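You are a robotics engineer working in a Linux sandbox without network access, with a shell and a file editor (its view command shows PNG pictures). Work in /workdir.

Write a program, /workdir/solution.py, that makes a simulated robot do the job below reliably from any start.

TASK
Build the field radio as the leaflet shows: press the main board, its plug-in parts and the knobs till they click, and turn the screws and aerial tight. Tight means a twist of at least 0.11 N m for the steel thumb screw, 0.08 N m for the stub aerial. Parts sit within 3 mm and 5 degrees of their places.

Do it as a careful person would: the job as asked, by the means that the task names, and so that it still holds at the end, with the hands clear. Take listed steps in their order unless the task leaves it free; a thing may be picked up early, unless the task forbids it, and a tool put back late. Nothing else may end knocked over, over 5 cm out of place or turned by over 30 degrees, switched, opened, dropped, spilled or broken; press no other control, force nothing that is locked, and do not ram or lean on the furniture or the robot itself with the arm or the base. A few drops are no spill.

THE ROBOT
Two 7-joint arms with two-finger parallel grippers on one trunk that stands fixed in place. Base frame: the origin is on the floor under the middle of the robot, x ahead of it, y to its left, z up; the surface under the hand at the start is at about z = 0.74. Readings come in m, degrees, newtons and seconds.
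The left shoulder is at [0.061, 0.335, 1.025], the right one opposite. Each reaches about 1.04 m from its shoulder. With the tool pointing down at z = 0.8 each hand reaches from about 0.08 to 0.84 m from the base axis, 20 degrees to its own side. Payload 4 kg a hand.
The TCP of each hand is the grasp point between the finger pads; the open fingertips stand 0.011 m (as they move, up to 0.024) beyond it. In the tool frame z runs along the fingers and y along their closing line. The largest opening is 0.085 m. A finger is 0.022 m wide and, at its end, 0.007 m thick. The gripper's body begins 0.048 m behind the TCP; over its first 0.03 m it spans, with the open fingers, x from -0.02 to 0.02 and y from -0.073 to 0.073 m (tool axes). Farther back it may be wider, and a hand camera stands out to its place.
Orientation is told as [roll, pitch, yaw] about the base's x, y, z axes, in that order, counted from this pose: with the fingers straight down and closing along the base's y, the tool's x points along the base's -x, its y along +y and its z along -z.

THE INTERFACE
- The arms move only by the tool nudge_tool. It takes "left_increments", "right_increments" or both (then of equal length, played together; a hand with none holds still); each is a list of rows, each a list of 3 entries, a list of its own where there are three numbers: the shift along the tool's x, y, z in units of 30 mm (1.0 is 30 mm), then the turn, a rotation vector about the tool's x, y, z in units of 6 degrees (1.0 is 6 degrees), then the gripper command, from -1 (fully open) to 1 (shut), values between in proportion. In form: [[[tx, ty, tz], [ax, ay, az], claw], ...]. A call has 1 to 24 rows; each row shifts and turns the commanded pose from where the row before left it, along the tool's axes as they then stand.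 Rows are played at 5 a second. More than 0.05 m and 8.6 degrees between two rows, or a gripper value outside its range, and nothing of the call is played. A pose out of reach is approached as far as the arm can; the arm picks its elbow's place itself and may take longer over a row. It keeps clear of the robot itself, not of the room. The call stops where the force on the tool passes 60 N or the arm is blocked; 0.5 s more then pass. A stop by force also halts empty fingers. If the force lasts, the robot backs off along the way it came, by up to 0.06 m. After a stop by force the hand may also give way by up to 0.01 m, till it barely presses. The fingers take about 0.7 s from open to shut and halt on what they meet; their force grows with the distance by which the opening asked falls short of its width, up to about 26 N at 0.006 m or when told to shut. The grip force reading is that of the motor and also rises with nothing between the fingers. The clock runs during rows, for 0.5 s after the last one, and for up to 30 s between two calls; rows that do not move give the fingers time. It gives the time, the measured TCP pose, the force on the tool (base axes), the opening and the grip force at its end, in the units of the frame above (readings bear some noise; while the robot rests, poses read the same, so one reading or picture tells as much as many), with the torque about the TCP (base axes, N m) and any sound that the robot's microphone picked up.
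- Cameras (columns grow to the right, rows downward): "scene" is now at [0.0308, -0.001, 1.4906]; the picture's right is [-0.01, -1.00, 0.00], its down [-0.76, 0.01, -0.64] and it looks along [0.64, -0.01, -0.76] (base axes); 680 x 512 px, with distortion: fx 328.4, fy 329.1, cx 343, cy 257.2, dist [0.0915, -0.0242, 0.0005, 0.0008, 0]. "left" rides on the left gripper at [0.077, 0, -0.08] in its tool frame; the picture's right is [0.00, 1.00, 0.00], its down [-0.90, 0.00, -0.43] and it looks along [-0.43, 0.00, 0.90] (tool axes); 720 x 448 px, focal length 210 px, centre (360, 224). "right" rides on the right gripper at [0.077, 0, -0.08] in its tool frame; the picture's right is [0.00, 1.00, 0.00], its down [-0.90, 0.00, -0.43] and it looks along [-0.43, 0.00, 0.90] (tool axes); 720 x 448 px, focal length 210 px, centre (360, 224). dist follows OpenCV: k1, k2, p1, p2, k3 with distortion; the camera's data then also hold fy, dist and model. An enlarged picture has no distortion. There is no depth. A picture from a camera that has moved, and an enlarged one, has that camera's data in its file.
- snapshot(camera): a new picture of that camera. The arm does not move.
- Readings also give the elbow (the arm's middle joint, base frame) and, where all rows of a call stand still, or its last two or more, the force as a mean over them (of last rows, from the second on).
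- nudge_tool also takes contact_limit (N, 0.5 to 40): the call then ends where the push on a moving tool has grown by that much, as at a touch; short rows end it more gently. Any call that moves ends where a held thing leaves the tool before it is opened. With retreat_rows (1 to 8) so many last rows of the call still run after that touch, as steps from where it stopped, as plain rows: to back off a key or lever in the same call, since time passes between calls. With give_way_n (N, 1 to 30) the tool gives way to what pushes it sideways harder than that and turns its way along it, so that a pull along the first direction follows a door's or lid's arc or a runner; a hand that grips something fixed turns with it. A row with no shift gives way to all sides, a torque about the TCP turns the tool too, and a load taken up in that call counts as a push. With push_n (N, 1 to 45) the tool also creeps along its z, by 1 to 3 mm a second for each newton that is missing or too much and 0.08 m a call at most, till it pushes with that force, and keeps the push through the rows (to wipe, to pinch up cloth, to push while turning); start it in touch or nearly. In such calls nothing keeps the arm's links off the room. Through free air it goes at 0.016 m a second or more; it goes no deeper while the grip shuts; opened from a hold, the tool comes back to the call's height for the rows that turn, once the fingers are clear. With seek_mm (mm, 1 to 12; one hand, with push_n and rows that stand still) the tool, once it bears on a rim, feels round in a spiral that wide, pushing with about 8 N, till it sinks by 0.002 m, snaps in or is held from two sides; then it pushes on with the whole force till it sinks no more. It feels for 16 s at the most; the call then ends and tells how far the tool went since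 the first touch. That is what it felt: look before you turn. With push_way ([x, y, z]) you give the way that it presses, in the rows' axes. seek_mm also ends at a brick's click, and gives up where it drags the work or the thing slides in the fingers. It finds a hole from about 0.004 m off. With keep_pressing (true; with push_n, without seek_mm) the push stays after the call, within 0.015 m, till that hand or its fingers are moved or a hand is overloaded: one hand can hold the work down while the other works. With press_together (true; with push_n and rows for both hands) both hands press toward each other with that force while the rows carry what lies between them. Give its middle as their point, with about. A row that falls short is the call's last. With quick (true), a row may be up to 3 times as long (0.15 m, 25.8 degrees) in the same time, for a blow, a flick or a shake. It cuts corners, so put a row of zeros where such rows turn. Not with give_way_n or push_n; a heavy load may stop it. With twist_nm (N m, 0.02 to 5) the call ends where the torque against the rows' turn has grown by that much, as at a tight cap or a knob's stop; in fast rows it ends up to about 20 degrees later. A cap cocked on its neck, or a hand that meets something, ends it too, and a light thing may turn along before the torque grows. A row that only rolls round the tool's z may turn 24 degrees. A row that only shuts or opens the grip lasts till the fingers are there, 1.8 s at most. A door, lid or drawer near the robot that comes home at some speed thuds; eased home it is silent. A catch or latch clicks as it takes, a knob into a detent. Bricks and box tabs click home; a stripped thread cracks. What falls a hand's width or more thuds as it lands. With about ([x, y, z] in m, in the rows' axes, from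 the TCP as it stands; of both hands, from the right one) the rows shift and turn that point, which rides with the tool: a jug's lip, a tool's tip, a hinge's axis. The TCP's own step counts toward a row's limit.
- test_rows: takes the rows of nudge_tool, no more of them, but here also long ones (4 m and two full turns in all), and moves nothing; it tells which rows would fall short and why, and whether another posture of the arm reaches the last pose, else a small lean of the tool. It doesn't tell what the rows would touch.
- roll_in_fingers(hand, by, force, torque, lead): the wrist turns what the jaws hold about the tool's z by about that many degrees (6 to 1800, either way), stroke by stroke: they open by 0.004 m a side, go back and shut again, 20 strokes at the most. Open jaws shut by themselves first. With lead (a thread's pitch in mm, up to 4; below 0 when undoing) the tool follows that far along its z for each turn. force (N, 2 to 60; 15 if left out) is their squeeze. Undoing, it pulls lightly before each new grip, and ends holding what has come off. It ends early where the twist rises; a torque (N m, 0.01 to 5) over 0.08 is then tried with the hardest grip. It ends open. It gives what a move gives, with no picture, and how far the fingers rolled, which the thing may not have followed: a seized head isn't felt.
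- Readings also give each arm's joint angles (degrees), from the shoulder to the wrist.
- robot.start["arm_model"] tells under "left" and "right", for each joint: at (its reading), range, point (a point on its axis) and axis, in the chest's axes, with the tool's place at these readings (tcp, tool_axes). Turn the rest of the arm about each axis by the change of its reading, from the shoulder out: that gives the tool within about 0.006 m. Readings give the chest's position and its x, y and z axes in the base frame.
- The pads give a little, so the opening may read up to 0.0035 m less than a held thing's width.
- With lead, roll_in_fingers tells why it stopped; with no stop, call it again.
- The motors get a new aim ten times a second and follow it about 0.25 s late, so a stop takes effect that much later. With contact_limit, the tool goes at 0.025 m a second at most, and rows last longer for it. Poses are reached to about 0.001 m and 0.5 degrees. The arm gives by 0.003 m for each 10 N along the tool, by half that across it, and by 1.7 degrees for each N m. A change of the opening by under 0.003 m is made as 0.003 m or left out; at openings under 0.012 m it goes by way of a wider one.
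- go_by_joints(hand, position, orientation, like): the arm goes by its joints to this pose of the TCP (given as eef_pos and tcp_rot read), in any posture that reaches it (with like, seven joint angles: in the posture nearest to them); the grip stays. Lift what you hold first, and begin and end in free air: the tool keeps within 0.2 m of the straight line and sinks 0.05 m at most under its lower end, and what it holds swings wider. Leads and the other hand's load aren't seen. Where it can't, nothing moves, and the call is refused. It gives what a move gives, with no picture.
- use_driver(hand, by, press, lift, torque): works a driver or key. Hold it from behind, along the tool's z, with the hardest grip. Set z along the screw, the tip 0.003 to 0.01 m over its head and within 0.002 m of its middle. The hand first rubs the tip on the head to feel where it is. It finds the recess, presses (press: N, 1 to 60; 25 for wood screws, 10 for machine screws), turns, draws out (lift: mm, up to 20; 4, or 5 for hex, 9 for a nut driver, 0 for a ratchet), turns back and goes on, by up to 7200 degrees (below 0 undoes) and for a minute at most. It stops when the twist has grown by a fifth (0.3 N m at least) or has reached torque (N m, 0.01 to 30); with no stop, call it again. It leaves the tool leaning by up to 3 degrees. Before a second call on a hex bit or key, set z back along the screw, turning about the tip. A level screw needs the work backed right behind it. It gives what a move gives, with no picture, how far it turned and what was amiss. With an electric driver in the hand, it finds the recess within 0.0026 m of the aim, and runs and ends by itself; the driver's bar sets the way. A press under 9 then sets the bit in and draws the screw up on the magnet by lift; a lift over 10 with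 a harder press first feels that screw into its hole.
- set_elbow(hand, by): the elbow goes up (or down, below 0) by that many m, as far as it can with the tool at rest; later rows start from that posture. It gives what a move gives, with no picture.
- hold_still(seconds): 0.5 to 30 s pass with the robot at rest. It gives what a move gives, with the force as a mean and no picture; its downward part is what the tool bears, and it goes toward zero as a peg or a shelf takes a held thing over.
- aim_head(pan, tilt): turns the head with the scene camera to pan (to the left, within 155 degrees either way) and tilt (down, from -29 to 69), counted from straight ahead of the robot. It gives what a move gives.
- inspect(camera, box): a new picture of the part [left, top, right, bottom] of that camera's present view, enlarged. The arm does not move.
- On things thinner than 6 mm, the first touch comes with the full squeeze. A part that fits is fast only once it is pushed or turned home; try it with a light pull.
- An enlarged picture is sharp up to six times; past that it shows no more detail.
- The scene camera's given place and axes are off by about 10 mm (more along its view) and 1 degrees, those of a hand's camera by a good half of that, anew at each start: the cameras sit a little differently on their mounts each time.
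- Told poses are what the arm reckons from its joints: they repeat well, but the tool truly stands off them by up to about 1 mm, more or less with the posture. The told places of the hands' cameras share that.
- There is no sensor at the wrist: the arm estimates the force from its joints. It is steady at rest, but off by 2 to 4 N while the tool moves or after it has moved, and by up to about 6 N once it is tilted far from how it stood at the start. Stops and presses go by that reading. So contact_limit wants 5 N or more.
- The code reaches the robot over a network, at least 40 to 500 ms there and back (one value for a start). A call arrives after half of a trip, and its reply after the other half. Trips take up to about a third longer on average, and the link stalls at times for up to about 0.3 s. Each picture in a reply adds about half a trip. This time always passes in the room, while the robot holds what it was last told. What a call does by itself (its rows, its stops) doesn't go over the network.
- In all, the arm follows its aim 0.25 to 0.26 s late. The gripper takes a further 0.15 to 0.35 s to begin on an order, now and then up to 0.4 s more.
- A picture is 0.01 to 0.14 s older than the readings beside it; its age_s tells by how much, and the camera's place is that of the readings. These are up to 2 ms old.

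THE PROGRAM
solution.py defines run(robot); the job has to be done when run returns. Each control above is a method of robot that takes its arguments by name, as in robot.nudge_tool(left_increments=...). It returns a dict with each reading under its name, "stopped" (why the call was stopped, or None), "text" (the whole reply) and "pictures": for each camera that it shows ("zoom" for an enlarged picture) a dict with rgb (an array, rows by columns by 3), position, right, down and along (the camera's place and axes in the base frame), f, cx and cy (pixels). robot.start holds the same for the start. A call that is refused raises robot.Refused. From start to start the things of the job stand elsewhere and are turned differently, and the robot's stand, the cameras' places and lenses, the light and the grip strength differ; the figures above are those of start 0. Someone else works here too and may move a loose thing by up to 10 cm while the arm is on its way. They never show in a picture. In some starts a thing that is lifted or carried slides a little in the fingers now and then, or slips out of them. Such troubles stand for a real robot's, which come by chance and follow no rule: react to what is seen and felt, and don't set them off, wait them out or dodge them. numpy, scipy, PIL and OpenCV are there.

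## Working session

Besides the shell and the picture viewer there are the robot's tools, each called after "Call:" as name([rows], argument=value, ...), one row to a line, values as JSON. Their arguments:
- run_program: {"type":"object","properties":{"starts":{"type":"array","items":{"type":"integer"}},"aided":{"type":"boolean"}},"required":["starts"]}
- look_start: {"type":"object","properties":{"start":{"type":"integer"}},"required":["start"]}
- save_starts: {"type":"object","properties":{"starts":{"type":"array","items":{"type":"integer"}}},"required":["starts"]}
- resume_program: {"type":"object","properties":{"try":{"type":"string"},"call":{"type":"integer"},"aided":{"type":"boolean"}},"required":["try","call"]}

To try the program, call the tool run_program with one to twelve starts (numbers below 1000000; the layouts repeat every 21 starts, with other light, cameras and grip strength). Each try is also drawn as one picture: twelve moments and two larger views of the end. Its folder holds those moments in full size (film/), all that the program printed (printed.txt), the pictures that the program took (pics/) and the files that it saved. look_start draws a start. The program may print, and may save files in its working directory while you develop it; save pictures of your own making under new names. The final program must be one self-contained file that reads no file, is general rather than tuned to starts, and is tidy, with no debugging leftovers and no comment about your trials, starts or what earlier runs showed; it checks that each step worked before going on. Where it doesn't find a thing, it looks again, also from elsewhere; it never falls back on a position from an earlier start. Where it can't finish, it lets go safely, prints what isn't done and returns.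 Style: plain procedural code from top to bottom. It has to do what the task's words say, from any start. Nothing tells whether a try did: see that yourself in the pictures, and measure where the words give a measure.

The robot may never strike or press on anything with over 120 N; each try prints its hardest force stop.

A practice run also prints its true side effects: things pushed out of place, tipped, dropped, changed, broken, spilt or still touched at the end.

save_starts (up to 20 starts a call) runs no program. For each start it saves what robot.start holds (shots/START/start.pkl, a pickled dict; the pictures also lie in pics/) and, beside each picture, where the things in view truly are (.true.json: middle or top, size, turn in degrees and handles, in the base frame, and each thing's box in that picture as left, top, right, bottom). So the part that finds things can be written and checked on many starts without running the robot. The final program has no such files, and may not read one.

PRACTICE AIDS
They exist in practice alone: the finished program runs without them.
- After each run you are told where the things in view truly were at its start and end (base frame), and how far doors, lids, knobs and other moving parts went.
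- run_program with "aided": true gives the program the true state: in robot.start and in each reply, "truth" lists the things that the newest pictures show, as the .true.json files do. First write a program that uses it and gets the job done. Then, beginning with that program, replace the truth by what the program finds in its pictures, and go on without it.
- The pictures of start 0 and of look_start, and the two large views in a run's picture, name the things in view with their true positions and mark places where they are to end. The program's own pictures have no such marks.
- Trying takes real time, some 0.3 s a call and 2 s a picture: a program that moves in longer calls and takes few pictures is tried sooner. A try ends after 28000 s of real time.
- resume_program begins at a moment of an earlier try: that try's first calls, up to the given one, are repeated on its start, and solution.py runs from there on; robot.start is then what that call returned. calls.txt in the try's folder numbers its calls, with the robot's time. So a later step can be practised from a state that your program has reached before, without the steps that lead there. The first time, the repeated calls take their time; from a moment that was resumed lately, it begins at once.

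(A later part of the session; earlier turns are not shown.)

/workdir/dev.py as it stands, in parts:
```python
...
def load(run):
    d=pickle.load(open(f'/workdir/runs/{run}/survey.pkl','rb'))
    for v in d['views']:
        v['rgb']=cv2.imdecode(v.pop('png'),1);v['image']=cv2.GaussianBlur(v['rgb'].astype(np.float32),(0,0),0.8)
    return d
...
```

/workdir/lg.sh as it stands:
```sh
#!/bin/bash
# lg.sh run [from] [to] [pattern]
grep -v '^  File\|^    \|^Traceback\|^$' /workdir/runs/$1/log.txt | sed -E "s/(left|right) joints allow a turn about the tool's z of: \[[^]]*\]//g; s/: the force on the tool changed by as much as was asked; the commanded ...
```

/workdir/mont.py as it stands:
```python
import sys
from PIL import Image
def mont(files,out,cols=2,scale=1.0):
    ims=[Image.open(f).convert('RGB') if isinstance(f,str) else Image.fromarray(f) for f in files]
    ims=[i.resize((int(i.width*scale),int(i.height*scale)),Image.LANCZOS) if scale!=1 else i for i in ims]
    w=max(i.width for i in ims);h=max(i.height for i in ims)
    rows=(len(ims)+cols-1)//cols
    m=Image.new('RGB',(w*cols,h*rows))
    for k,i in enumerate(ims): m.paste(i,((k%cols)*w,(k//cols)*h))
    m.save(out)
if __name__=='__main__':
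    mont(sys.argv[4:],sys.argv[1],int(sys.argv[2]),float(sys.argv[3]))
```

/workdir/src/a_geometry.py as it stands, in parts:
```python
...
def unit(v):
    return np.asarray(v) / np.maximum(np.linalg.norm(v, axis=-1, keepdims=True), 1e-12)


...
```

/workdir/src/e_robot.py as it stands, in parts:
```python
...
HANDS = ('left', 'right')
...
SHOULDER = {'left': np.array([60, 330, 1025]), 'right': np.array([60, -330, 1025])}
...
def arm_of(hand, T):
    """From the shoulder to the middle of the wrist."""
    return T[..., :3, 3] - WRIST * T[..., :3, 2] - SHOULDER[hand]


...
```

```bash
cd /workdir && ls runs/012_start5 runs/012_start5/k | head -120; cat t25.py; python t25.py 2>&1 | head -60; cat t34.py; cat t17.py
```

```text
runs/012_start5:
calls.txt
ck_0069.pkl
ck_0095.pkl
ck_0105.pkl
ck_0129.pkl
ck_0139.pkl
ck_0292.pkl
ck_0302.pkl
ck_0346.pkl
ck_0356.pkl
ck_0382.pkl
ck_0392.pkl
film
film.png
k
log.txt
pics
printed.txt
solution.py
texts.txt

runs/012_start5/k:
0000_find_case_.pkl
0014_calibrate_.pkl
0048_calibrate_.pkl
0069_survey_.pkl
0077_close_board.pkl
0084_held_board.pkl
0090_radio_case.pkl
0093_radio_case.pkl
0094_held_board.pkl
0111_close_display.pkl
0118_held_display.pkl
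0124_radio_board.pkl
0127_radio_board.pkl
0128_held_display.pkl
0145_close_processor.pkl
0151_close_tuner.pkl
0158_held_tuner.pkl
0161_held_tuner.pkl
0173_close_tuner.pkl
0188_close_buzzer.pkl
0194_close_buzzer.pkl
0200_close_buzzer.pkl
0207_held_buzzer.pkl
0210_held_buzzer.pkl
0224_close_buzzer.pkl
0230_close_buzzer.pkl
0237_held_buzzer.pkl
0240_held_buzzer.pkl
0252_close_buzzer.pkl
0259_held_buzzer.pkl
0262_held_buzzer.pkl
0274_close_buzzer.pkl
0281_held_buzzer.pkl
0287_radio_board.pkl
0290_radio_board.pkl
0291_held_buzzer.pkl
0310_close_crystal.pkl
0322_look_again_.pkl
0328_close_battery.pkl
0335_held_battery.pkl
0341_radio_case.pkl
0344_radio_case.pkl
0345_held_battery.pkl
0364_close_shield.pkl
0371_held_shield.pkl
0377_radio_board.pkl
0380_radio_board.pkl
0381_held_shield.pkl
import json,glob,numpy as np
for s in range(21):
    seen={}
    for f in glob.glob(f'shots/{s}/**/*.true.json',recursive=True):
        d=json.load(open(f))
        for t in (d if isinstance(d,list) else d.get('things',d)):
            seen[t['name']+str(np.round(t['centre'],2))]=t
    out=[]
    for t in sorted(seen.values(),key=lambda t:t['name'].split()[-1]):
        n=[w for w in ('battery','tuner','processor','display','crystal','buzzer','shield','screw','knob','aerial','lid') if w in t['name']]
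        if n: out.append(f"{n[0][:3]}({t['centre'][0]*1000:.0f},{t['centre'][1]*1000:.0f},{t['centre'][2]*1000-700:.0f}|{t.get('tilt')})")
    print(s,' '.join(out))
0 bat(553,93,61|0) buz(884,-241,49|180) cry(562,-67,58|90) kno(596,-164,61|0) kno(494,-248,51|90) kno(823,-376,61|0) lid(770,300,80|0) tun(753,-176,60|0) pro(643,-312,60|0) dis(690,-422,51|13) scr(575,-109,62|90) scr(535,-173,62|90) scr(625,-385,62|90) scr(740,-260,62|90) shi(799,126,62|0)
1 aer(680,-360,99|0) bat(583,332,61|0) cry(543,24,58|90) kno(613,-183,61|0) kno(593,-105,61|0) kno(717,-170,61|0) lid(770,300,80|0) tun(556,-58,60|0) pro(811,-93,60|0) dis(841,-329,61|0) scr(567,-165,67|0) scr(519,-204,62|90) scr(731,-387,62|90) scr(587,-280,64|103) shi(506,-314,59|26)
2 bat(596,136,61|0) buz(613,-238,61|0) cry(724,-269,58|90) kno(653,-43,61|0) kno(531,-69,61|0) kno(488,29,51|90) lid(770,400,80|0) tun(896,-112,48|180) pro(616,-291,60|0) dis(755,-195,61|0) scr(570,-9,62|90) scr(540,-149,62|90) scr(615,81,62|90) scr(768,-19,62|90) shi(622,-164,62|0)
3 bat(536,385,61|0) buz(583,122,61|0) cry(575,-264,58|90) kno(533,-1,61|0) kno(516,-74,61|0) kno(777,-285,61|0) lid(770,400,80|0) tun(630,-198,60|0) pro(669,-41,60|0) dis(522,-215,61|0) scr(614,-120,62|90) scr(661,-82,62|90) scr(801,-84,65|105) scr(846,-235,62|90) shi(524,57,62|0)
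4 bat(509,320,59|24) buz(604,-417,49|180) cry(611,97,58|90) kno(551,-62,61|0) kno(637,-196,61|0) kno(835,-133,61|0) lid(770,350,80|0) tun(727,-103,60|0) pro(869,-279,50|22) dis(760,-321,61|0) scr(542,-167,62|90) scr(662,-114,62|90) scr(493,-45,48|65) scr(846,-333,62|90) shi(522,107,62|0)
5 bat(568,398,61|0) buz(696,-225,61|0) cry(501,-186,49|56) kno(635,-135,61|0) kno(591,-125,61|0) kno(760,-123,61|0) lid(770,400,80|0) tun(806,51,60|0) pro(804,151,60|0) dis(636,-272,61|0) scr(513,-40,62|90) scr(559,-6,62|90) scr(586,88,62|90) scr(716,-319,53|104) shi(835,-261,62|0)
6 bat(570,434,61|0) buz(807,-115,61|0) cry(775,-195,58|90) kno(654,29,61|0) kno(624,-15,61|0) kno(608,105,61|0) lid(770,450,80|0) tun(799,22,60|0) pro(640,-157,60|0) dis(717,-277,50|27) scr(553,18,62|90) scr(590,-92,62|90) scr(526,-143,62|90) scr(639,-220,62|90) shi(503,186,58|23)
7 bat(570,108,61|0) buz(801,-228,61|0) cry(527,10,58|90) kno(640,-182,61|0) kno(495,-181,51|90) kno(817,-355,61|0) lid(770,350,80|0) tun(595,-229,60|0) pro(741,-189,63|18) dis(714,-100,61|0) scr(507,-10,48|64) scr(592,-134,62|90) scr(664,-278,62|90) scr(726,-335,62|90) shi(812,1,62|0)
8 bat(587,177,61|0) buz(834,-16,61|0) cry(825,28,58|90) kno(611,-100,61|0) kno(526,-108,61|0) kno(683,-267,61|0) lid(770,350,80|0) tun(599,5,60|0) pro(768,-268,61|23) dis(635,-300,61|0) scr(543,-197,62|90) scr(662,-193,62|90) scr(721,-221,64|103) scr(557,-324,62|90) shi(779,-368,60|30)
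9 bat(569,337,61|0) buz(678,-298,61|0) cry(891,-406,46|90) kno(659,-259,61|0) kno(526,-173,61|0) kno(565,-47,61|0) lid(770,300,80|0) tun(608,-316,60|0) pro(848,-334,60|0) dis(747,-209,61|0) scr(653,-188,62|90) scr(605,-182,62|90) scr(711,-123,62|90) scr(738,-294,64|103) shi(726,-357,62|0)
10 bat(516,374,61|0) buz(599,-147,61|0) cry(732,76,58|90) kno(659,57,61|0) kno(609,-47,61|0) kno(781,-223,49|0) lid(770,500,80|0) tun(497,-73,48|0) pro(684,-78,60|0) dis(784,55,61|33) scr(527,1,62|90) scr(600,91,62|90) scr(664,-19,62|90) scr(827,-192,62|90) shi(711,-217,60|26)
11 bat(490,169,53|90) buz(532,-157,61|0) cry(738,-179,58|90) kno(518,91,61|0) kno(543,37,61|0) kno(483,-231,49|180) lid(770,500,80|0) tun(622,-207,60|0) pro(788,-145,62|26) dis(825,107,61|0) scr(591,-14,62|90) scr(544,-6,62|90) scr(582,113,62|90) scr(723,-128,62|90) shi(596,257,62|0)
12 bat(561,36,61|0) buz(652,-247,61|0) cry(517,-345,58|90) kno(490,-176,51|88) kno(610,-161,61|0) kno(815,19,61|0) lid(770,350,80|0) tun(835,-331,60|0) pro(846,-193,60|0) dis(780,-322,61|0) scr(582,-73,62|90) scr(641,-116,62|90) scr(729,-158,62|90) scr(722,-304,62|90) shi(516,-247,62|0)
13 bat(536,199,61|0) buz(568,34,61|0) cry(552,69,58|90) kno(653,-158,61|0) kno(520,-180,61|0) kno(587,-345,61|0) lid(770,350,80|0) tun(802,129,60|0) pro(519,-328,60|0) dis(801,6,61|0) scr(600,-124,62|90) scr(616,-51,62|90) scr(816,-249,62|90) scr(662,-244,62|90) shi(766,-348,62|0)
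14 bat(561,390,61|0) buz(839,-61,61|0) cry(649,-161,58|90) kno(632,-112,61|0) kno(601,-56,61|0) kno(639,-256,61|0) lid(770,400,80|0) tun(586,201,60|0) pro(820,-114,62|14) dis(747,-134,62|39) scr(548,-147,65|104) scr(566,-13,62|90) scr(535,159,62|90) scr(802,-264,62|90) shi(742,-222,62|0)
15 aer(680,-360,99|0) bat(559,-48,61|0) buz(751,-272,61|0) kno(564,-107,61|0) kno(648,-158,61|0) kno(497,-342,51|90) lid(770,300,80|0) tun(553,16,60|0) pro(836,-245,60|0) dis(603,-428,49|32) scr(530,-170,62|90) scr(530,-246,62|90) scr(711,-373,62|90) scr(733,-322,62|90) shi(800,-118,62|0)
16 bat(561,39,61|0) buz(667,-82,61|0) cry(603,158,58|90) kno(649,-20,61|0) kno(503,-35,51|90) kno(732,-46,61|0) lid(770,400,80|0) tun(799,46,60|0) pro(842,-155,60|0) dis(699,-188,61|32) scr(521,-104,62|90) scr(573,-26,62|90) scr(567,113,62|90) scr(633,-223,62|90) shi(783,-289,62|0)
17 bat(503,32,57|20) buz(850,-183,61|0) cry(744,-111,58|90) kno(643,-65,61|0) kno(602,-84,61|0) kno(516,-201,61|0) lid(770,400,80|0) tun(707,-147,61|29) pro(724,-308,60|0) dis(798,-272,61|0) scr(575,-15,62|90) scr(539,-76,62|90) scr(593,-210,62|90) scr(601,-290,62|90) shi(596,104,62|0)
18 bat(517,437,61|0) buz(549,115,61|0) cry(539,157,58|90) kno(484,39,49|180) kno(604,-38,61|0) kno(745,-89,61|0) lid(770,500,80|0) tun(757,-205,60|0) pro(824,247,60|0) dis(841,-171,61|0) scr(651,27,62|90) scr(581,61,62|90) scr(561,212,62|90) scr(493,-77,52|180) shi(629,-94,62|0)
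19 bat(575,353,61|0) buz(523,-257,61|0) cry(854,-127,58|90) kno(621,-60,61|0) kno(610,-139,61|0) kno(834,49,61|0) lid(770,400,80|0) tun(777,-284,60|0) pro(848,-265,60|0) dis(607,-297,61|0) scr(518,-135,62|90) scr(638,-18,62|90) scr(703,-374,50|90) scr(549,62,62|90) shi(559,220,62|0)
20 
from dev import *
import sys
def readings(run):
    out=[]
    for blk in re.split(r'\n(?=\d+ \w+ \{)',open(f'runs/{run}/texts.txt').read()):
        if 'left_eef_pos' not in blk: continue
        d={k:eval(v) for k,v in re.findall(r'^(\w[\w ]+): (\[[^\n]*\]|[-\d.]+)$',blk,re.M)}
        d['n']=int(blk.split()[0]);out.append(d)
    return out
if __name__=='__main__':
  rows=[]
  for run in sorted(os.path.basename(r) for r in glob.glob('runs/01[23]_*')):
    last={}
    for d in readings(run):
        for h in HANDS:
            T=tool_of({'now':d},h);q=np.array(d[f'{h}_joint angles'])
            if h in last and np.abs(q-last[h]).max()<8: continue
            last[h]=q;rows.append((run,d['n'],h,T,q,np.array(d[f'{h}_elbow'])*1000))
  pickle.dump(rows,open('joints.pkl','wb'))
  Q=np.array([r[4] for r in rows]);print(len(Q),'\n',np.percentile(np.abs(Q),[5,50,90,99,100],axis=0))
  e=np.array([r[4][6]-roll_of(r[2],r[3]) for r in rows]);print(np.percentile(np.abs(e),[50,90,99,100]))
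  for r,x in zip(rows,e):
    if abs(x)>30 or abs(r[4][4])>100: print(r[0],r[1],r[2][0],r[3][:3,3].round(),'z',r[3][:3,2].round(1),r[4].round(),'roll',round(float(roll_of(r[2],r[3]))),'elbow',r[5].round())
from dev import *
import dev,time,sys,collections
dev.LEAST=collections.defaultdict(lambda:20)
def work(r):
    d=loadcal(r);sv=[v for v in d['views'] if v['tag']=='survey'];st=[v for v in d['views'] if v['tag']=='start'];t0=time.time()
    job={'things':[],'held':{}}
    mat0=find_mat(st);mat=d['case']['left']@shift(0,-20,0);mat=shift(*mat[:3,3])@spin(-90)
    lay_ground(job,sv+st,mat);note(job,'case',d['case']['right'])
    locate(job,sv)
    out=[f'{r} {time.time()-t0:.0f}s mat '+('None' if mat0 is None else str(six(inverse(mat)@mat0)[[0,1,5]]))]
    C=d['case']['right'];tr=[(k,c) for k,c,t in d['things']]+[(k,apply(C,p)) for k,p in zip(HOLDERS+['bar'],[(185,90,6),(255,90,6),(340,90,6),(250,15,6),(310,15,6),(275,-138,6)])]
    if not any(k=='aerial' for k,c in tr): tr.append(('aerial',apply(C,(380,-25,47))))
    rec=[]
    for k,c in tr:
        e=[np.linalg.norm(middle_of(t)-c) for t in named(job,k)]
        if not e or min(e)>5: out.append(f'MISS {k} {c.round()} {min(e,default=0):.0f}')
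    for T,s,k in job['dbg']:
        if T is not None: rec.append((k,s,min([np.linalg.norm(apply(T,MODELS[k]['middle'])-c) for kk,c in tr if kk==k],default=-1),min([np.linalg.norm(apply(T,MODELS[k]['middle'])-c) for kk,c in tr])))
    print('; '.join(out),flush=True)
    ims=[crop(views_of([dict(v,mask=v['mask']*0) for v in sv],middle_of(t))[0],t['model'],t['pose'],52,130) for t in job['things'] if t['model']['size'].max()<60 and t['kind'] not in HOLDERS]
    return rec,ims,[(t['kind'],t['pose']) for t in job['things']],halved(relief_of(job))
if __name__=='__main__':
    from multiprocessing import Pool
    runs=[RUNS[int(i)] for i in sys.argv[1:]] or RUNS
    res=Pool(2).map(work,runs,1);pickle.dump(dict(zip(runs,res)),open('loc.pkl','wb'))
    rec=sum([r[0] for r in res],[])
    for k in SIGNS:
        g=sorted(s for kk,s,e,o in rec if kk==k and 0<=e<5);b=sorted([(round(s),int(o<12)) for kk,s,e,o in rec if kk==k and e>=12])[::-1]
        print(k,len(g),'good',np.round(g[:4]),np.median(g).round() if g else 0,'bad on others',[s for s,o in b if o][:3],'bad on nothing',[s for s,o in b if not o][:3])
```

View /workdir/start0/pics/000_scene.png

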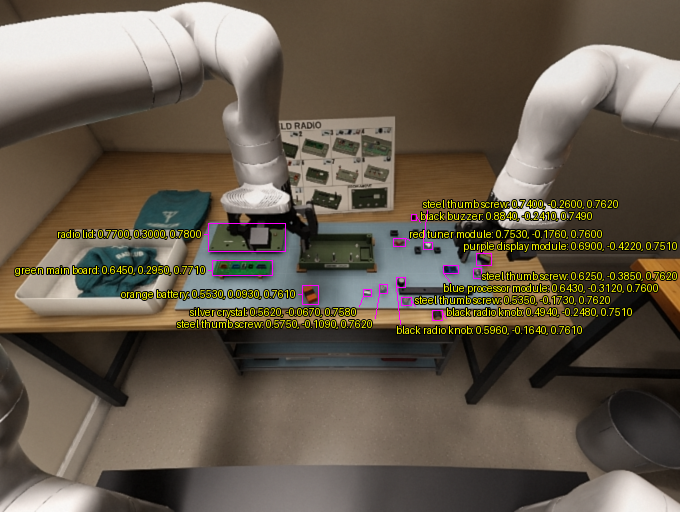

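```bash
cd /workdir && W=220 ./lg.sh 012_start5 | head -150
```

```text
[69 97s] [(case, [705, 119, 777], 0), (lid, [770, 399, 782], 684), (bar, [567, -155, 757], 271), (display, [636, -272, 761], 259), (tuner, [805, 51, 761], 128), (battery, [568, 399, 760], 189), (processor, [803, 150, 760
[69 97s] CHECKPOINT survey cpu 56
[69 97s] route board 0.6 [(left, [644, 395, 766], 0), (left, [715, 131, 761], 1)]
[77 141s] close board 369 [1.7 0.7]
[77 141s] route board 0.6 [(left, [645, 396, 767], 1), (left, [715, 131, 761], 1)]
[81 148s] {contact_limit: 10} z 812.9 F [ 1.8 0.3 -2. ] w 31.7 | 
[82 150s] pick board left short -0.0 width 17.7 17.6 lean 1.0
[84 151s] held board [0.68 0.43 0.59 0.48 0.47] [ 0.4 -0.1 0.3 -0.3 -0. 0.2]
[84 151s] route board 0.1 [(left, [0, 0, 0], 0), (left, [715, 131, 761], 1)]
[90 157s] radio case 552 0.83 [-0.3 2.5 1.3 0.3 0.7 -0.5]
[93 160s] radio case 459 0.76 [ 0. -0.2 0. 0. -0.1 0. ]
[94 160s] held board [0.68 0.46 0.56 0.68 0.68] [-0.4 0.3 -0. 0. -0.3 -0.1]
[95 164s] CHECKPOINT board lined up left cpu 59
[95 164s] home [714.95 128.12 788.69] lean 0.56 base [704.61 120.98 753.09]
[96 164s] TRUTH [(green main board, [714, 131, 776], -90, 1)]
[97 166s] {contact_limit: 6} z 799.1 F [ 2.2 0. -0.2] w 17.6 | 
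[97 166s] SHORT 2.31
[98 169s] {push_n: 10} z 791.0 F [0.2 1.1 4.1] w 17.6 | 
[98 169s] SHORT 2.21
[99 172s] {push_n: 18} z 790.9 F [-1.8 1.9 9.6] w 17.6 | 
[99 172s] SHORT 2.01
[100 174s] {push_n: 26} z 790.7 F [-5.5 2.7 17.4] w 17.6 | heard: snap
[100 174s] SHORT 1.21
[101 176s] {push_n: 34} z 789.9 F [-10. 5. 25.6] w 17.6 | 
[101 176s] SHORT -0.68
[105 180s] TRUTH [(green main board, [716, 131, 767], -90, 0)]
[105 180s] CHECKPOINT board done cpu 60
[105 180s] route display 3.0 [(left, [636, -272, 752], 21), (left, [714, 77, 765], 20)]
[111 188s] close display 276 [1.6 2.1]
[111 188s] route display 3.7 [(left, [635, -271, 753], 29), (left, [714, 77, 765], 30)]
[115 195s] {contact_limit: 10} z 797.0 F [ 2. 1.2 -0.7] w 42.2 | 
[116 197s] pick display left short -0.3 width 28 28.2 lean 29.0
[118 199s] held display [0.85 0.77 0.57 0.57 0.83] [0.1 0.2 0. 1.6 1.7 1. ]
[118 199s] route display 0.9 [(left, [0, 0, 0], 28), (left, [714, 77, 765], 29)]
[124 207s] radio board 120 0.45 [ 1.3 -1.1 -0.6 -0. -0.5 -0. ]
[127 210s] radio board 99 0.76 [ 0. 0.9 1.6 -0. 0.5 -0.1]
[128 210s] held display [0.66 0.61 0.88 0.79 0.86] [-2. -0.2 0.7 3.4 -1. 2.1]
[129 213s] CHECKPOINT display lined up left cpu 62
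[129 213s] home [717.52 82.36 792.36] lean 30.07 base [716.02 132.68 763.01]
[130 213s] TRUTH [(purple display module, [716, 75, 788], -90, 2)]
[131 216s] {contact_limit: 6} z 804.0 F [ 1.2 0.6 -2. ] w 28.2 | stopped in row 3 (left hand)
[131 216s] SHORT 3.84
[132 218s] {push_n: 10} z 796.2 F [1.1 1.9 0.7] w 28.2 | 
[132 218s] SHORT 3.44
[133 220s] {push_n: 18} z 795.8 F [-3.5 4.5 10.3] w 28.2 | heard: snap
[133 220s] SHORT -1.85
[134 223s] {push_n: 26} z 790.5 F [-7.8 4.7 17.7] w 28.2 | 
[134 223s] SHORT -2.05
[135 226s] {push_n: 34} z 790.3 F [-11.7 6.8 25.8] w 28.2 | 
[135 226s] SHORT -2.25
[139 230s] TRUTH [(purple display module, [716, 75, 775], -90, 2)]
[139 230s] CHECKPOINT display done cpu 62
[139 230s] route processor 5.8 [(left, [803, 151, 752], 10), (left, [716, 151, 766], 10)]
[145 237s] close processor 236 [2.1 3.5]
[145 237s] FAILED processor Traceback (most recent call last):
<run_path>.Trouble: there is no way to bring the processor to its place
[145 237s] route tuner 10.2 [(left, [805, 52, 753], 10), (left, [625, 325, 752], 10), (left, [625, 325, 752], 0), (left, [716, 185, 765], 0)]
[151 249s] close tuner 225 [0.4 2.2]
[151 249s] route tuner 10.2 [(left, [806, 52, 753], 10), (left, [625, 325, 752], 10), (left, [625, 325, 752], 0), (left, [716, 185, 765], 0)]
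[155 257s] {contact_limit: 10} z 798.2 F [ 2. 1.6 -0.1] w 35.5 | 
[156 259s] pick tuner left short 0.3 width 21.0 20.8 lean 14.0
[158 261s] held tuner [0.6 0.64 0.6 0.47 0.53] [ 0.2 -0.4 0. -1. 3.2 0.6]
[158 261s] route tuner 5.3 [(left, [0, 0, 0], 7), (left, [625, 325, 752], 7), (left, [625, 325, 752], 0), (left, [716, 185, 765], 0)]
[161 267s] held tuner [0.77 0.51 0.57 0.81 0.57] [-2. -0.3 2.9 -1.6 -0.1 -1. ]
[165 272s] {contact_limit: 5} z 800.5 F [ 0.4 0.5 -1.2] w 20.8 | stopped in row 5 (left hand)
[165 272s] set down, short 10.5
[167 275s] route tuner 1.3 [(left, [625, 324, 760], 0), (left, [716, 185, 765], 0)]
[173 280s] close tuner 213 [7.2 1.8]
[173 280s] route tuner 1.3 [(left, [625, 324, 753], 2), (left, [716, 185, 765], 0)]
[177 286s] {contact_limit: 10} z 807.0 F [ 0.3 -0.6 -0.7] w 28.8 | 
[178 288s] pick tuner left short 1.9 width 14.7 0.0 lean 2.0
[180 291s] FAILED tuner Traceback (most recent call last):
<run_path>.Trouble: the fingers missed the tuner
[180 291s] route buzzer 4.3 [(right, [695, -225, 752], 31), (right, [716, 108, 766], 30)]
[188 302s] close buzzer 113 [ 1.5 55.5]
[188 302s] route buzzer 3.8 [(right, [694, -226, 752], 32), (right, [716, 108, 766], 30)]
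[194 313s] close buzzer 111 [ 0.9 119.8]
[194 313s] route buzzer 5.9 [(right, [694, -227, 752], 30), (right, [716, 108, 766], 30)]
[200 322s] close buzzer 107 [ 1.6 152.7]
[200 322s] route buzzer 3.1 [(right, [694, -226, 752], 29), (right, [716, 108, 766], 30)]
[204 328s] {contact_limit: 10} z 803.7 F [ 0. -1.1 0.8] w 28.8 | 
[205 330s] pick buzzer right short 0.8 width 15 14.7 lean 29.0
[207 332s] held buzzer [0.27 0.27 0.29 0.23 0.32] [-3.4 -0.8 1.4 4.4 -3.7 -4.4]
[207 332s] route buzzer 5.2 [(right, [0, 0, 0], 27), (right, [630, -50, 752], 27), (left, [630, -50, 752], 0), (left, [716, 108, 766], 0)]
[210 336s] held buzzer [0.33 0.26 0.23 0.26 0.17] [ 0.1 0.1 0. -0.3 0.4 0.5]
[214 341s] {contact_limit: 5} z 801.6 F [-0.1 -1. 0.3] w 14.7 | 
[214 341s] set down, short 1.8
[216 345s] route buzzer 0.5 [(left, [631, -51, 752], 0), (left, [716, 108, 766], 0)]
[224 357s] close buzzer 111 [ 4.3 45.3]
[224 357s] route buzzer 1.0 [(left, [631, -47, 753], 1), (left, [716, 108, 766], 0)]
[230 364s] close buzzer 119 [ 0.5 105.6]
[230 364s] route buzzer 0.6 [(left, [630, -46, 753], 0), (left, [716, 108, 766], 0)]
[234 372s] {contact_limit: 10} z 805.4 F [ 0.5 0.2 -2.2] w 29.1 | 
[235 373s] pick buzzer left short -1.0 width 15 14.7 lean 0.0
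[237 375s] held buzzer [0.28 0.27 0.34 0.28 0.33] [ 1.9 -0.1 -4.9 -0.2 -4.8 -0.1]
[237 375s] route buzzer 4.5 [(left, [0, 0, 0], 5), (left, [630, -50, 752], 5), (left, [630, -50, 752], 0), (left, [716, 108, 766], 0)]
[240 379s] held buzzer [0.38 0.44 0.43 0.61 0.38] [-0.6 -0.2 2.7 -0.3 0.4 -0.1]
[244 385s] {contact_limit: 5} z 800.3 F [ 0.3 -0.6 -1.7] w 14.7 | stopped in row 6 (left hand)
[244 385s] set down, short 3.9
[246 388s] route buzzer 0.5 [(left, [630, -51, 754], 0), (left, [716, 108, 766], 0)]
[252 393s] close buzzer 118 [ 1.1 95.9]
[252 393s] route buzzer 0.5 [(left, [630, -51, 753], 3), (left, [716, 108, 766], 0)]
[256 399s] {contact_limit: 10} z 804.7 F [ 0.8 0.1 -1.3] w 29.1 | 
[257 400s] pick buzzer left short 0.4 width 15 14.7 lean 3.0
[259 402s] held buzzer [0.57 0.48 0.66 0.48 0.69] [ 1.5 -0.4 -0.9 -0.3 -8. -0. ]
[259 402s] route buzzer 4.5 [(left, [0, 0, 0], 8), (left, [630, -50, 752], 8), (left, [630, -50, 752], 0), (left, [716, 108, 766], 0)]
[262 406s] held buzzer [0.69 0.62 0.48 0.79 0.73] [-1. 0. 1.6 -1.5 6.2 4.9]
[266 412s] {contact_limit: 5} z 804.1 F [0.8 0.9 1.6] w 14.7 | 
[266 412s] set down, short 2.6
[268 416s] route buzzer 0.5 [(left, [629, -50, 752], 1), (left, [716, 108, 766], 0)]
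[274 421s] close buzzer 119 [ 1.2 95.9]
[274 421s] route buzzer 0.5 [(left, [630, -50, 753], 3), (left, [716, 108, 766], 0)]
[278 427s] {contact_limit: 10} z 806.2 F [ 0.9 1.6 -1.8] w 28.8 | 
[279 429s] pick buzzer left short -0.2 width 15 14.7 lean 3.0
[281 430s] held buzzer [0.78 0.49 0.48 0.57 0.52] [ 0.1 -0.4 0.2 -0.7 -2.1 -0.1]
[281 430s] route buzzer 0.1 [(left, [0, 0, 0], 2), (left, [716, 108, 766], 2)]
[287 439s] radio board 226 0.81 [-0. -0.1 -0.5 0.5 -0.1 0.1]
[290 442s] radio board 169 0.76 [ 0.1 0.9 -0.3 0.2 -0.3 0.1]
[291 442s] held buzzer [0.78 0.69 0.71 0.52 0.59] [-0.9 0. -0.5 0.4 0.6 -0. ]
[292 446s] CHECKPOINT buzzer lined up left cpu 85
[292 446s] home [715.36 108.02 797.09] lean 1.12 base [716.03 133.47 762.24]
[293 446s] TRUTH [(black buzzer, [716, 106, 785], -56, 2)]
[294 448s] {contact_limit: 6} z 810.2 F [ 1.3 0.1 -0.5] w 14.7 | stopped in row 4 (left hand)
[294 448s] SHORT 7.81
[295 451s] {push_n: 10} z 804.9 F [ 0.8 1. -0.6] w 14.7 | 
[295 451s] SHORT 7.71
[296 453s] {push_n: 18} z 804.8 F [-2.9 2.4 9.3] w 14.7 | 
[296 453s] SHORT 7.71
[297 456s] {push_n: 26} z 804.8 F [-7. 3.9 18.2] w 14.7 | 
[297 456s] SHORT 7.71
[298 458s] {push_n: 34} z 804.8 F [-10.1 5.2 25.8] w 14.7 | 
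[298 458s] SHORT 7.51
[302 462s] TRUTH [(black buzzer, [716, 106, 780], -57, 2)]
[302 462s] CHECKPOINT buzzer done cpu 86
[302 462s] route crystal 9.0 [(right, [587, 87, 761], 37), (right, [568, 252, 752], 40), (left, [568, 252, 752], 0), (left, [716, 128, 765], 1)]
[310 478s] close crystal 21 [ 4.2 63.2]
[322 493s] FAILED crystal Traceback (most recent call last):
<run_path>.Trouble: the crystal was not where it had been
[322 493s] route battery 1.5 [(left, [568, 399, 751], 5), (left, [706, 35, 755], 5)]
[328 503s] close battery 173 [ 24.7 178.5]
[328 503s] route battery 1.7 [(left, [558, 421, 757], 13), (left, [706, 35, 755], 5)]
[332 510s] {contact_limit: 10} z 807.0 F [1.5 0.1 0.8] w 62.1 | 
[333 512s] pick battery left short -0.5 width 48 48.0 lean 13.0
[335 514s] held battery [0.4 0.6 0.6 0.66 0.79] [ -1.6 -0.3 2.3 0.9 -10.5 -0.1]
[335 514s] route battery 0.3 [(left, [0, 0, 0], 16), (left, [706, 35, 755], 15)]
[341 521s] radio case 319 0.66 [ 0.5 -1. -0.3 -0.1 0.4 -0.1]
[344 524s] radio case 253 0.61 [-0.1 0.1 -0.6 -0.4 -0.1 0.1]
[345 524s] held battery [0.85 0.77 0.81 0.41 0.67] [-0.6 -0.4 -0.4 0.2 1.8 0.1]
[346 528s] CHECKPOINT battery lined up left cpu 93
[346 528s] home [705.88 39.41 787.4 ] lean 13.83 base [706.35 120.66 752.17]
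```

```bash
cd /workdir && W=330 ./lg.sh 012_start13 | head -120; ls runs/012_start5/film
```

```text
[69 86s] [(case, [703, 69, 777], 0), (lid, [769, 354, 787], 497), (bar, [566, -205, 756], 391), (battery, [534, 197, 763], 234), (processor, [518, -329, 760], 213), (display, [800, 6, 761], 193), (tuner, [804, 133, 763], 109), (display holder, [793, -271, 758], 179), (processor holder, [793, -185, 758], 171), (crystal holder, [7
[69 86s] CHECKPOINT survey cpu 53
[69 86s] route lid 1.0 [(left, [769, 354, 766], 0), (left, [703, 69, 783], 0)]
[77 128s] close lid 960 [4.8 1.5]
[77 128s] route lid 2.0 [(left, [773, 353, 765], 1), (left, [703, 69, 783], 0)]
[81 134s] {contact_limit: 10} z 831.9 F [-0.9 0.2 0. ] w 25.6 | 
[82 135s] pick lid left short -1.0 width 12.2 13.2 lean 1.0
[84 137s] held lid [0.2 0.17 0.18 0.22 0.22] [ 0.3 -0.1 -0.4 0.4 0.1 0. ]
[84 137s] route lid 0.0 [(left, [0, 0, 0], 0), (left, [703, 69, 783], 1)]
[90 141s] radio case 140 0.91 [ 6.3 2.2 2.3 0.1 -1.6 1.1]
[93 144s] radio case 104 0.76 [ 2.3 0. -3.4 0. 1. 0. ]
[94 144s] held lid [0.21 0.27 0.3 0.24 0.18] [-0.3 0. 4.1 -0.9 -1.5 -0.5]
[95 147s] CHECKPOINT lid lined up left cpu 57
[95 147s] home [720.59 77.51 831.94] lean 1.75 base [711.47 71.46 750.19]
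[96 147s] TRUTH [(radio lid, [712, 68, 819], -89, 1)]
[97 149s] {contact_limit: 6} z 848.7 F [-1.3 0.5 -3.5] w 12.7 | stopped in row 3 (left hand)
[97 149s] SHORT 16.06
[98 151s] {push_n: 10} z 848.0 F [-1.8 0.5 -2.8] w 12.7 | 
[98 151s] SHORT 14.06
[99 154s] {push_n: 18} z 846.0 F [-0.2 0.5 6.9] w 13.2 | 
[99 154s] SHORT 8.76
[100 156s] {push_n: 26} z 840.7 F [-0.8 1.4 15.7] w 14.4 | 
[100 156s] SHORT 8.76
[101 158s] {push_n: 34} z 840.7 F [-5.4 3.1 23.8] w 14.4 | 
[101 158s] SHORT -0.73
[105 162s] TRUTH [(radio lid, [715, 68, 811], -90, 8)]
[105 162s] CHECKPOINT lid done cpu 57
[105 162s] route screw 15.5 [(right, [603, -113, 759], 25), (right, [551, -28, 761], 20), (right, [551, -28, 761], 40), (right, [566, -235, 753], 50), (right, [566, -235, 753], 1), (right, [663, -29, 780], 0)]
[113 177s] close screw 134 [5.3 2.9]
[113 177s] route screw 13.9 [(right, [600, -110, 762], 9), (right, [551, -28, 761], 0), (right, [551, -28, 761], 40), (right, [566, -235, 753], 50), (right, [566, -235, 753], 1), (right, [663, -29, 780], 0)]
[117 186s] {contact_limit: 10} z 803.9 F [-1.9 0.3 -0.4] w 34.3 | 
[118 187s] pick screw right short -0.1 width 20 19.2 lean 9.0
[120 189s] held screw [0.3 0.59 0.56 0.34 0.36] [-2.5 -0.6 5.3 -5.1 -1.3 -3.6]
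[120 189s] route screw 12.3 [(right, [0, 0, 0], 89), (right, [551, -28, 761], 5), (right, [551, -28, 761], 40), (right, [566, -235, 753], 50), (right, [566, -235, 753], 1), (right, [663, -29, 780], 0)]
[123 193s] held screw [0.61 0.68 0.64 0.53 0.59] [ 0.6 -0.2 -2.4 5. 4.6 4.5]
[127 197s] {contact_limit: 5} z 804.2 F [-1.5 -0.1 0.1] w 19.2 | 
[127 197s] set down, short 1.4
[129 200s] route screw 8.5 [(right, [551, -27, 761], 40), (right, [566, -235, 753], 50), (right, [566, -235, 753], 1), (right, [663, -29, 780], 0)]
[135 207s] close screw 122 [1.2 9.2]
[135 207s] route screw 8.5 [(right, [551, -27, 762], 39), (right, [566, -235, 753], 50), (right, [566, -235, 753], 1), (right, [663, -29, 780], 0)]
[139 214s] {contact_limit: 10} z 797.5 F [0.6 2.1 0.8] w 34.3 | 
[140 215s] pick screw right short 0.7 width 20 19.59 lean 39.0
[142 216s] held screw [0.69 0.54 0.44 0.64 0.69] [ 0.4 -0.1 0.1 0.2 1.2 -0.1]
[142 216s] route screw 6.7 [(right, [0, 0, 0], 51), (right, [566, -235, 753], 51), (right, [566, -235, 753], 1), (right, [663, -29, 780], 0)]
[148 223s] bar 276 [-0.6 -1. -0.8 -1.1 0.7 -0.6]
[151 226s] bar 225 [-0.5 1.4 1.3 0.6 -0.6 0.4]
[152 226s] held screw [0.43 0.49 0.53 0.61 0.55] [ 6.1 -0.1 -6.6 4.7 5.8 5.2]
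[154 230s] {contact_limit: 6} z 800.7 F [-2.8 0.4 -1.7] w 19.6 | stopped in row 4 (right hand)
[154 230s] in bar, short 8.6
[155 247s] {push_n: 8, seek_mm: 3} z 795.1 F [-3. 0.2 0.2] w 19.6 | the right tool went since the first touch: [-0.00, -0.00, -0.00]
[157 250s] route screw 0.1 [(right, [565, -236, 760], 1), (right, [663, -29, 780], 0)]
[163 256s] close screw 93 [17.8 64.6]
[163 256s] route screw 4.8 [(right, [564, -254, 764], 55), (right, [663, -29, 780], 10)]
[169 264s] close screw 95 [3.5 9.7]
[169 264s] route screw 4.0 [(right, [564, -257, 765], 57), (right, [663, -29, 780], 10)]
[173 271s] {contact_limit: 10} z 804.2 F [-2.3 0. -0.1] w 34.0 | 
[174 272s] pick screw right short 0.4 width 20 19.59 lean 57.0
[176 274s] held screw [0.41 0.43 0.45 0.43 0.42] [ 0. 0.1 0. 1.3 0.9 -0.2]
[176 274s] route screw 0.1 [(right, [0, 0, 0], 11), (right, [663, -29, 780], 11)]
[182 279s] radio lid 317 0.36 [-0.8 -3.4 10.8 -0.4 0.8 -3. ]
[185 282s] radio lid 289 0.36 [ 0. -0.1 0.1 0.1 0.9 -0.1]
[186 282s] held screw [0.43 0.64 0.71 0.56 0.59] [-1.5 1. 0.2 -3.1 0.1 -5.4]
[187 285s] CHECKPOINT screw lined up right cpu 74
[187 285s] home [663.25 -35.41 831.21] lean 11.37 base [710.49 68.11 793.13]
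[188 285s] TRUTH [(steel thumb screw, [656, -241, 762], 87, 90)]
[189 286s] {contact_limit: 6} z 844.9 F [-0.6 0.1 -0.3] w 19.6 | 
[189 286s] SHORT 1.49
[190 289s] {push_n: 5} z 832.7 F [-0.6 -0.7 2.3] w 19.6 | 
[190 289s] SHORT -3.10
[191 289s] TRUTH [(steel thumb screw, [656, -241, 762], 87, 90)]
[192 350s] roll_in_fingers {hand: right, by: 1080, torque: 0.15, lead: 1.0} z 828.1 F [-0.6 -0.4 3.2] w 19.6 | fingers rolled: 810.0 strokes: 6
[192 350s] SHORT 4.79
[193 350s] TRUTH [(steel thumb screw, [656, -241, 762], 87, 90)]
[194 421s] roll_in_fingers {hand: right, by: 1080, torque: 0.15, lead: 1.0} z 836.0 F [-0.8 0.4 0.6] w 29.5 | fingers rolled: 720.0 strokes: 5 stopped: the grip shut on nothing
[194 421s] SHORT 13.69
[195 421s] TRUTH [(steel thumb screw, [656, -241, 762], 87, 90)]
[196 424s] roll_in_fingers {hand: right, by: 1080, torque: 0.15, lead: 1.0} z 844.9 F [0. 0.2 0.3] w 0.0 | fingers rolled: 0.0 strokes: 0 stopped: the jaws are shut, and hold nothing
[196 424s] SHORT 13.69
[197 424s] TRUTH [(steel thumb screw, [656, -241, 762], 87, 90)]
[201 427s] TRUTH [(steel thumb screw, [656, -241, 762], 87, 90)]
[201 427s] CHECKPOINT screw done cpu 75
[201 427s] route screw 12.7 [(right, [648, -244, 762], 8), (right, [540, -46, 761], 0), (right, [540, -46, 761], 40), (right, [565, -115, 753], 51), (left, [565, -115, 753], 1), (left, [664, 170, 791], 1)]
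[207 433s] close screw 122 [6.1 1. ]
[207 433s] route screw 12.7 [(right, [643, -241, 761], 9), (right, [540, -46, 761], 0), (right, [540, -46, 761], 40), (right, [565, -115, 753], 51), (left, [565, -115, 753], 1), (left, [664, 170, 791], 1)]
[211 440s] {contact_limit: 10} z 799.5 F [-1.5 1.5 0.4] w 33.6 | 
[212 442s] pick screw right short 0.7 width 20 19.90 lean 9.0
[214 443s] held screw [0.58 0.65 0.52 0.81 0.77] [-0.9 -0.2 3.4 -5. -2.6 1.6]
[214 443s] route screw 12.4 [(right, [0, 0, 0], 93), (right, [529, -28, 761], 6), (right, [529, -28, 761], 40), (right, [565, -115, 753], 51), (left, [565, -115, 753], 1), (left, [664, 170, 791], 1)]
[217 446s] held screw [0.75 0.59 0.5 0.72 0.69] [-0.4 0.4 -0.2 0.1 0.2 -0.2]
[221 451s] {contact_limit: 5} z 801.3 F [-1.3 -0.6 -0.5] w 19.9 | 
[221 451s] set down, short 0.2
[223 454s] route screw 9.0 [(right, [530, -27, 759], 30), (right, [565, -115, 753], 60), (left, [565, -115, 753], 1), (left, [664, 170, 791], 1)]
[229 461s] close screw 89 [3.9 8.7]
[229 461s] route screw 9.9 [(right, [530, -30, 762], 43), (right, [565, -115, 753], 51), (left, [565, -115, 753], 1), (left, [664, 170, 791], 1)]
[233 468s] {contact_limit: 10} z 797.8 F [-1. 0.1 0.6] w 34.0 | 
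[234 470s] pick screw right short 0.7 width 20 19.90 lean 43.0
[236 471s] held screw [0.62 0.27 0.28 0.37 0.39] [-0.1 0. -0. -0.1 0.2 -0.1]
[236 471s] route screw 6.6 [(right, [0, 0, 0], 50), (right, [565, -115, 753], 50), (left, [565, -115, 753], 1), (left, [664, 170, 791], 1)]
[242 478s] bar 204 [-4.8 1.6 2.1 -0.2 0.9 -0.5]
[245 480s] bar 155 [-0. 0.1 -0. 0.1 0.1 0. ]
[246 480s] held screw [0.76 0.96 0.76 0.87 0.53] [-3.6 0.2 2.9 -5. -3.6 5. ]
[248 484s] {contact_limit: 6} z 804.6 F [ 1.1 2.2 -0.3] w 19.9 | 
[248 484s] in bar, short -0.1
[250 487s] route screw 0.1 [(left, [562, -113, 755], 0), (left, [664, 170, 791], 1)]
[258 498s] close screw 101 [ 6.9 67.7]
[258 498s] route screw 0.2 [(left, [565, -110, 760], 2), (left, [764, 166, 789], 4)]
[262 503s] {contact_limit: 10} z 815.7 F [-2.1 0.9 1.1] w 33.6 | 
[263 505s] pick screw left short -0.3 width 20 20.40 lean 2.0
[265 507s] held screw [0.22 0.41 0.25 0.35 0.31] [ 4.5 0.1 -2.9 1.3 14.9 4.9]
[265 507s] FAILED screw Traceback (most recent call last):
<run_path>.Trouble: there is no way to bring the screw to its place
00_0s.png
01_28s.png
02_51s.png
03_76s.png
04_98s.png
05_155s.png
06_209s.png
07_261s.png
08_323s.png
09_401s.png
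10_496s.png
11_602s.png
```

```bash
cd /workdir && export OMP_NUM_THREADS=1 OPENBLAS_NUM_THREADS=1 && cat > t35.py <<'E'
from dev import *
rows=pickle.load(open('joints.pkl','rb'))
s=pickle.load(open('shots/0/start.pkl','rb'))
for h in HANDS:
    print(h); 
    for k,v in s['arm_model'][h].items():
        if isinstance(v,list) and isinstance(v[0],dict):
            for j in v: print('  ',j)
        else: print('  ',k,v)
def swivel(h,T,elbow):
    a=unit(arm_of(h,T));up=unit(Z-a*a[2]);side=np.cross(up,a)*np.sign(SHOULDER[h][1])
    e=elbow-SHOULDER[h];return np.degrees(np.arctan2(e@side,e@up))
for run in sorted({r[0] for r in rows}):
    for h in HANDS:
        print(run,h,' '.join(f"{swivel(h,r[3],r[5]):.0f}{'*' if r[4][5]<0 else ''}" for r in rows if r[0]==run and r[2]==h))
E
python t35.py; grep -h "left the tool" runs/*/texts.txt | cut -c1-300; grep -c "" runs/013_start4/log.txt; tail -3 runs/013_start4/log.txt
```

```text
left
   at [13.2, 19.31, -22.45, 79.57, 7.28, 82.6, 144.56]
   range [[-175.0, 175.0], [-126.0, 126.0], [-175.0, 175.0], [2.0, 145.0], [-175.0, 175.0], [-117.0, 117.0], [-175.0, 175.0]]
   point [[0.06, 0.33, -0.1284], [0.0612, 0.3352, 0.0], [0.1304, 0.3256, 0.1985], [0.1946, 0.3045, 0.3979], [0.3593, 0.1794, 0.3717], [0.4448, 0.1183, 0.3579], [0.4445, 0.1182, 0.1904]]
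   axis [[0.0, 0.0, -1.0], [0.2283, 0.9736, 0.0], [0.3219, -0.0755, 0.9438], [0.5619, 0.8176, -0.1262], [0.8077, -0.5751, -0.1298], [0.58, 0.8146, -0.0005], [-0.0011, 0.0001, -1.0]]
   slides [False, False, False, False, False, False, False]
   tcp [0.4443, 0.1182, 0.0484]
   tool_axes [[-1.0, 0.0002, 0.0011], [0.0002, 1.0, 0.0001], [-0.0011, 0.0001, -1.0]]
right
   at [-41.03, 38.82, -83.99, 91.65, 38.76, 84.89, 134.63]
   range [[-175.0, 175.0], [-126.0, 126.0], [-175.0, 175.0], [2.0, 145.0], [-175.0, 175.0], [-117.0, 117.0], [-175.0, 175.0]]
   point [[0.06, -0.33, -0.1284], [0.0565, -0.3341, 0.0], [0.1518, -0.4254, 0.1639], [0.248, -0.5083, 0.3318], [0.3907, -0.3569, 0.3174], [0.4648, -0.2818, 0.3081], [0.4648, -0.2815, 0.1406]]
   axis [[0.0, 0.0, 1.0], [0.6564, 0.7544, 0.0], [-0.473, 0.4115, -0.7791], [-0.5157, 0.5876, 0.6235], [-0.7005, -0.7082, 0.088], [-0.711, 0.7032, -0.0002], [-0.0008, -0.0006, 1.0]]
   slides [False, False, False, False, False, False, False]
   tcp [0.4649, -0.2815, -0.0014]
   tool_axes [[-1.0, 0.0009, -0.0008], [0.0009, 1.0, 0.0006], [0.0008, 0.0006, -1.0]]
012_start13 left 40 43 18 11 4 23 -11 0 1 1 14 16 17 15 13 15 -0 11 12 13
012_start13 right 4 3 44 11 1 4 0 -4* 9 8 0 16 16 22 10 9 -3* -7* 0* -0 -0 0 2 2 -44 -45 -45 -6 -9 -9 -9 -15 12 -4 -4 -5 4 4 9 -24* -31* -24* -25* 3
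012_start4 left 21 27 4 -3 -6 23 -13 -5 -3 0 8 9 9 8 10 -1 1 0 1 3 -0 13 14 12 -3 -2 -2 -3 -1 2 2 8 7 9 23 25
012_start4 right 8 6 55 24 17 14 9 1* -36* -76* -47* -33* -33* -20* -16* -16* -27* -54* -67* -52* -34* -26* -42* -56* -63* -56* -88* -88* -89* -72* -75* -74* -75* -74* -74* -74* -66* -67* -65* -60*
012_start5 left 18 28 -4 -13 -8 26 -10 -8 -8 -1 5 6 7 5 5 -10 -9 40 43 44 33 34 21 25 13 13 13 13 2 20 20 28 29 31 26 24 25 30 26 24 25 37 38 3 0 27 34 33 37 49 51 5
012_start5 right 5 4 52 27 21 17 12 2 21 23 2 22 26 20 18 19 21 23 1 21 19 1 -12 -11 -2 2 0 -4
012_start9 left 19 27 15 3 -2 -6 2* -13 1 2 0 15 18 20 14 19 16 -0 -3 -3 -0 0
012_start9 right 7 5 59 41 36 24 17 7 57 55 63 104 107 103 81 69 70 72 60 59 58 61 -14 -25 6 3 9 11 15 -0 -1 -1 -1 7 9 -2 -3 -0 0 -5
013_start13 left 40 12 4 4 2 -5 3 -2 11 5 21 25 32 31 34 33 3
013_start13 right 4 3 22 -30 -1 17 -27 18 27 -28 38 31 42 62 32 54
013_start4 left 21 6 -12 -23 -21 -15 -28* -9 -8 -4 11 24 13 23 11 30 19 -0
013_start4 right 8 6 21 50 38 49 41 37 36 38 -32* -29* -30* -26* -61* -69* -56* -61*
013_start5 left 18 -14 -30 -3 1 10 12 9 30 33 28 30* 55 58 55 18
013_start5 right 5 4 23 2 1 48 37 44 55 49 73 64 53 67 76
013_start9 left 19 5 -11 -17 -19 -9 -22 -10 7 -11 -2 -2 17 1 18 19 -0
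013_start9 right 7 5 -10 -4 11 -1 -6 -4 5 -59* -1 31 28 28 21
stopped in row 1 (right hand): the held thing left the tool; the commanded pose is now the measured one
11
[103 126s w167]   hold_still {'seconds': 1.0} z 886.8 F [-0.5  0.2 -0.5] w 85.1 | 
[117 154s w200]   hold_still {'seconds': 1.0} z 913.6 F [-2.   1.3 -0.2] w 85.1 | 
[128 161s w213] wall 213.3142762184143
```

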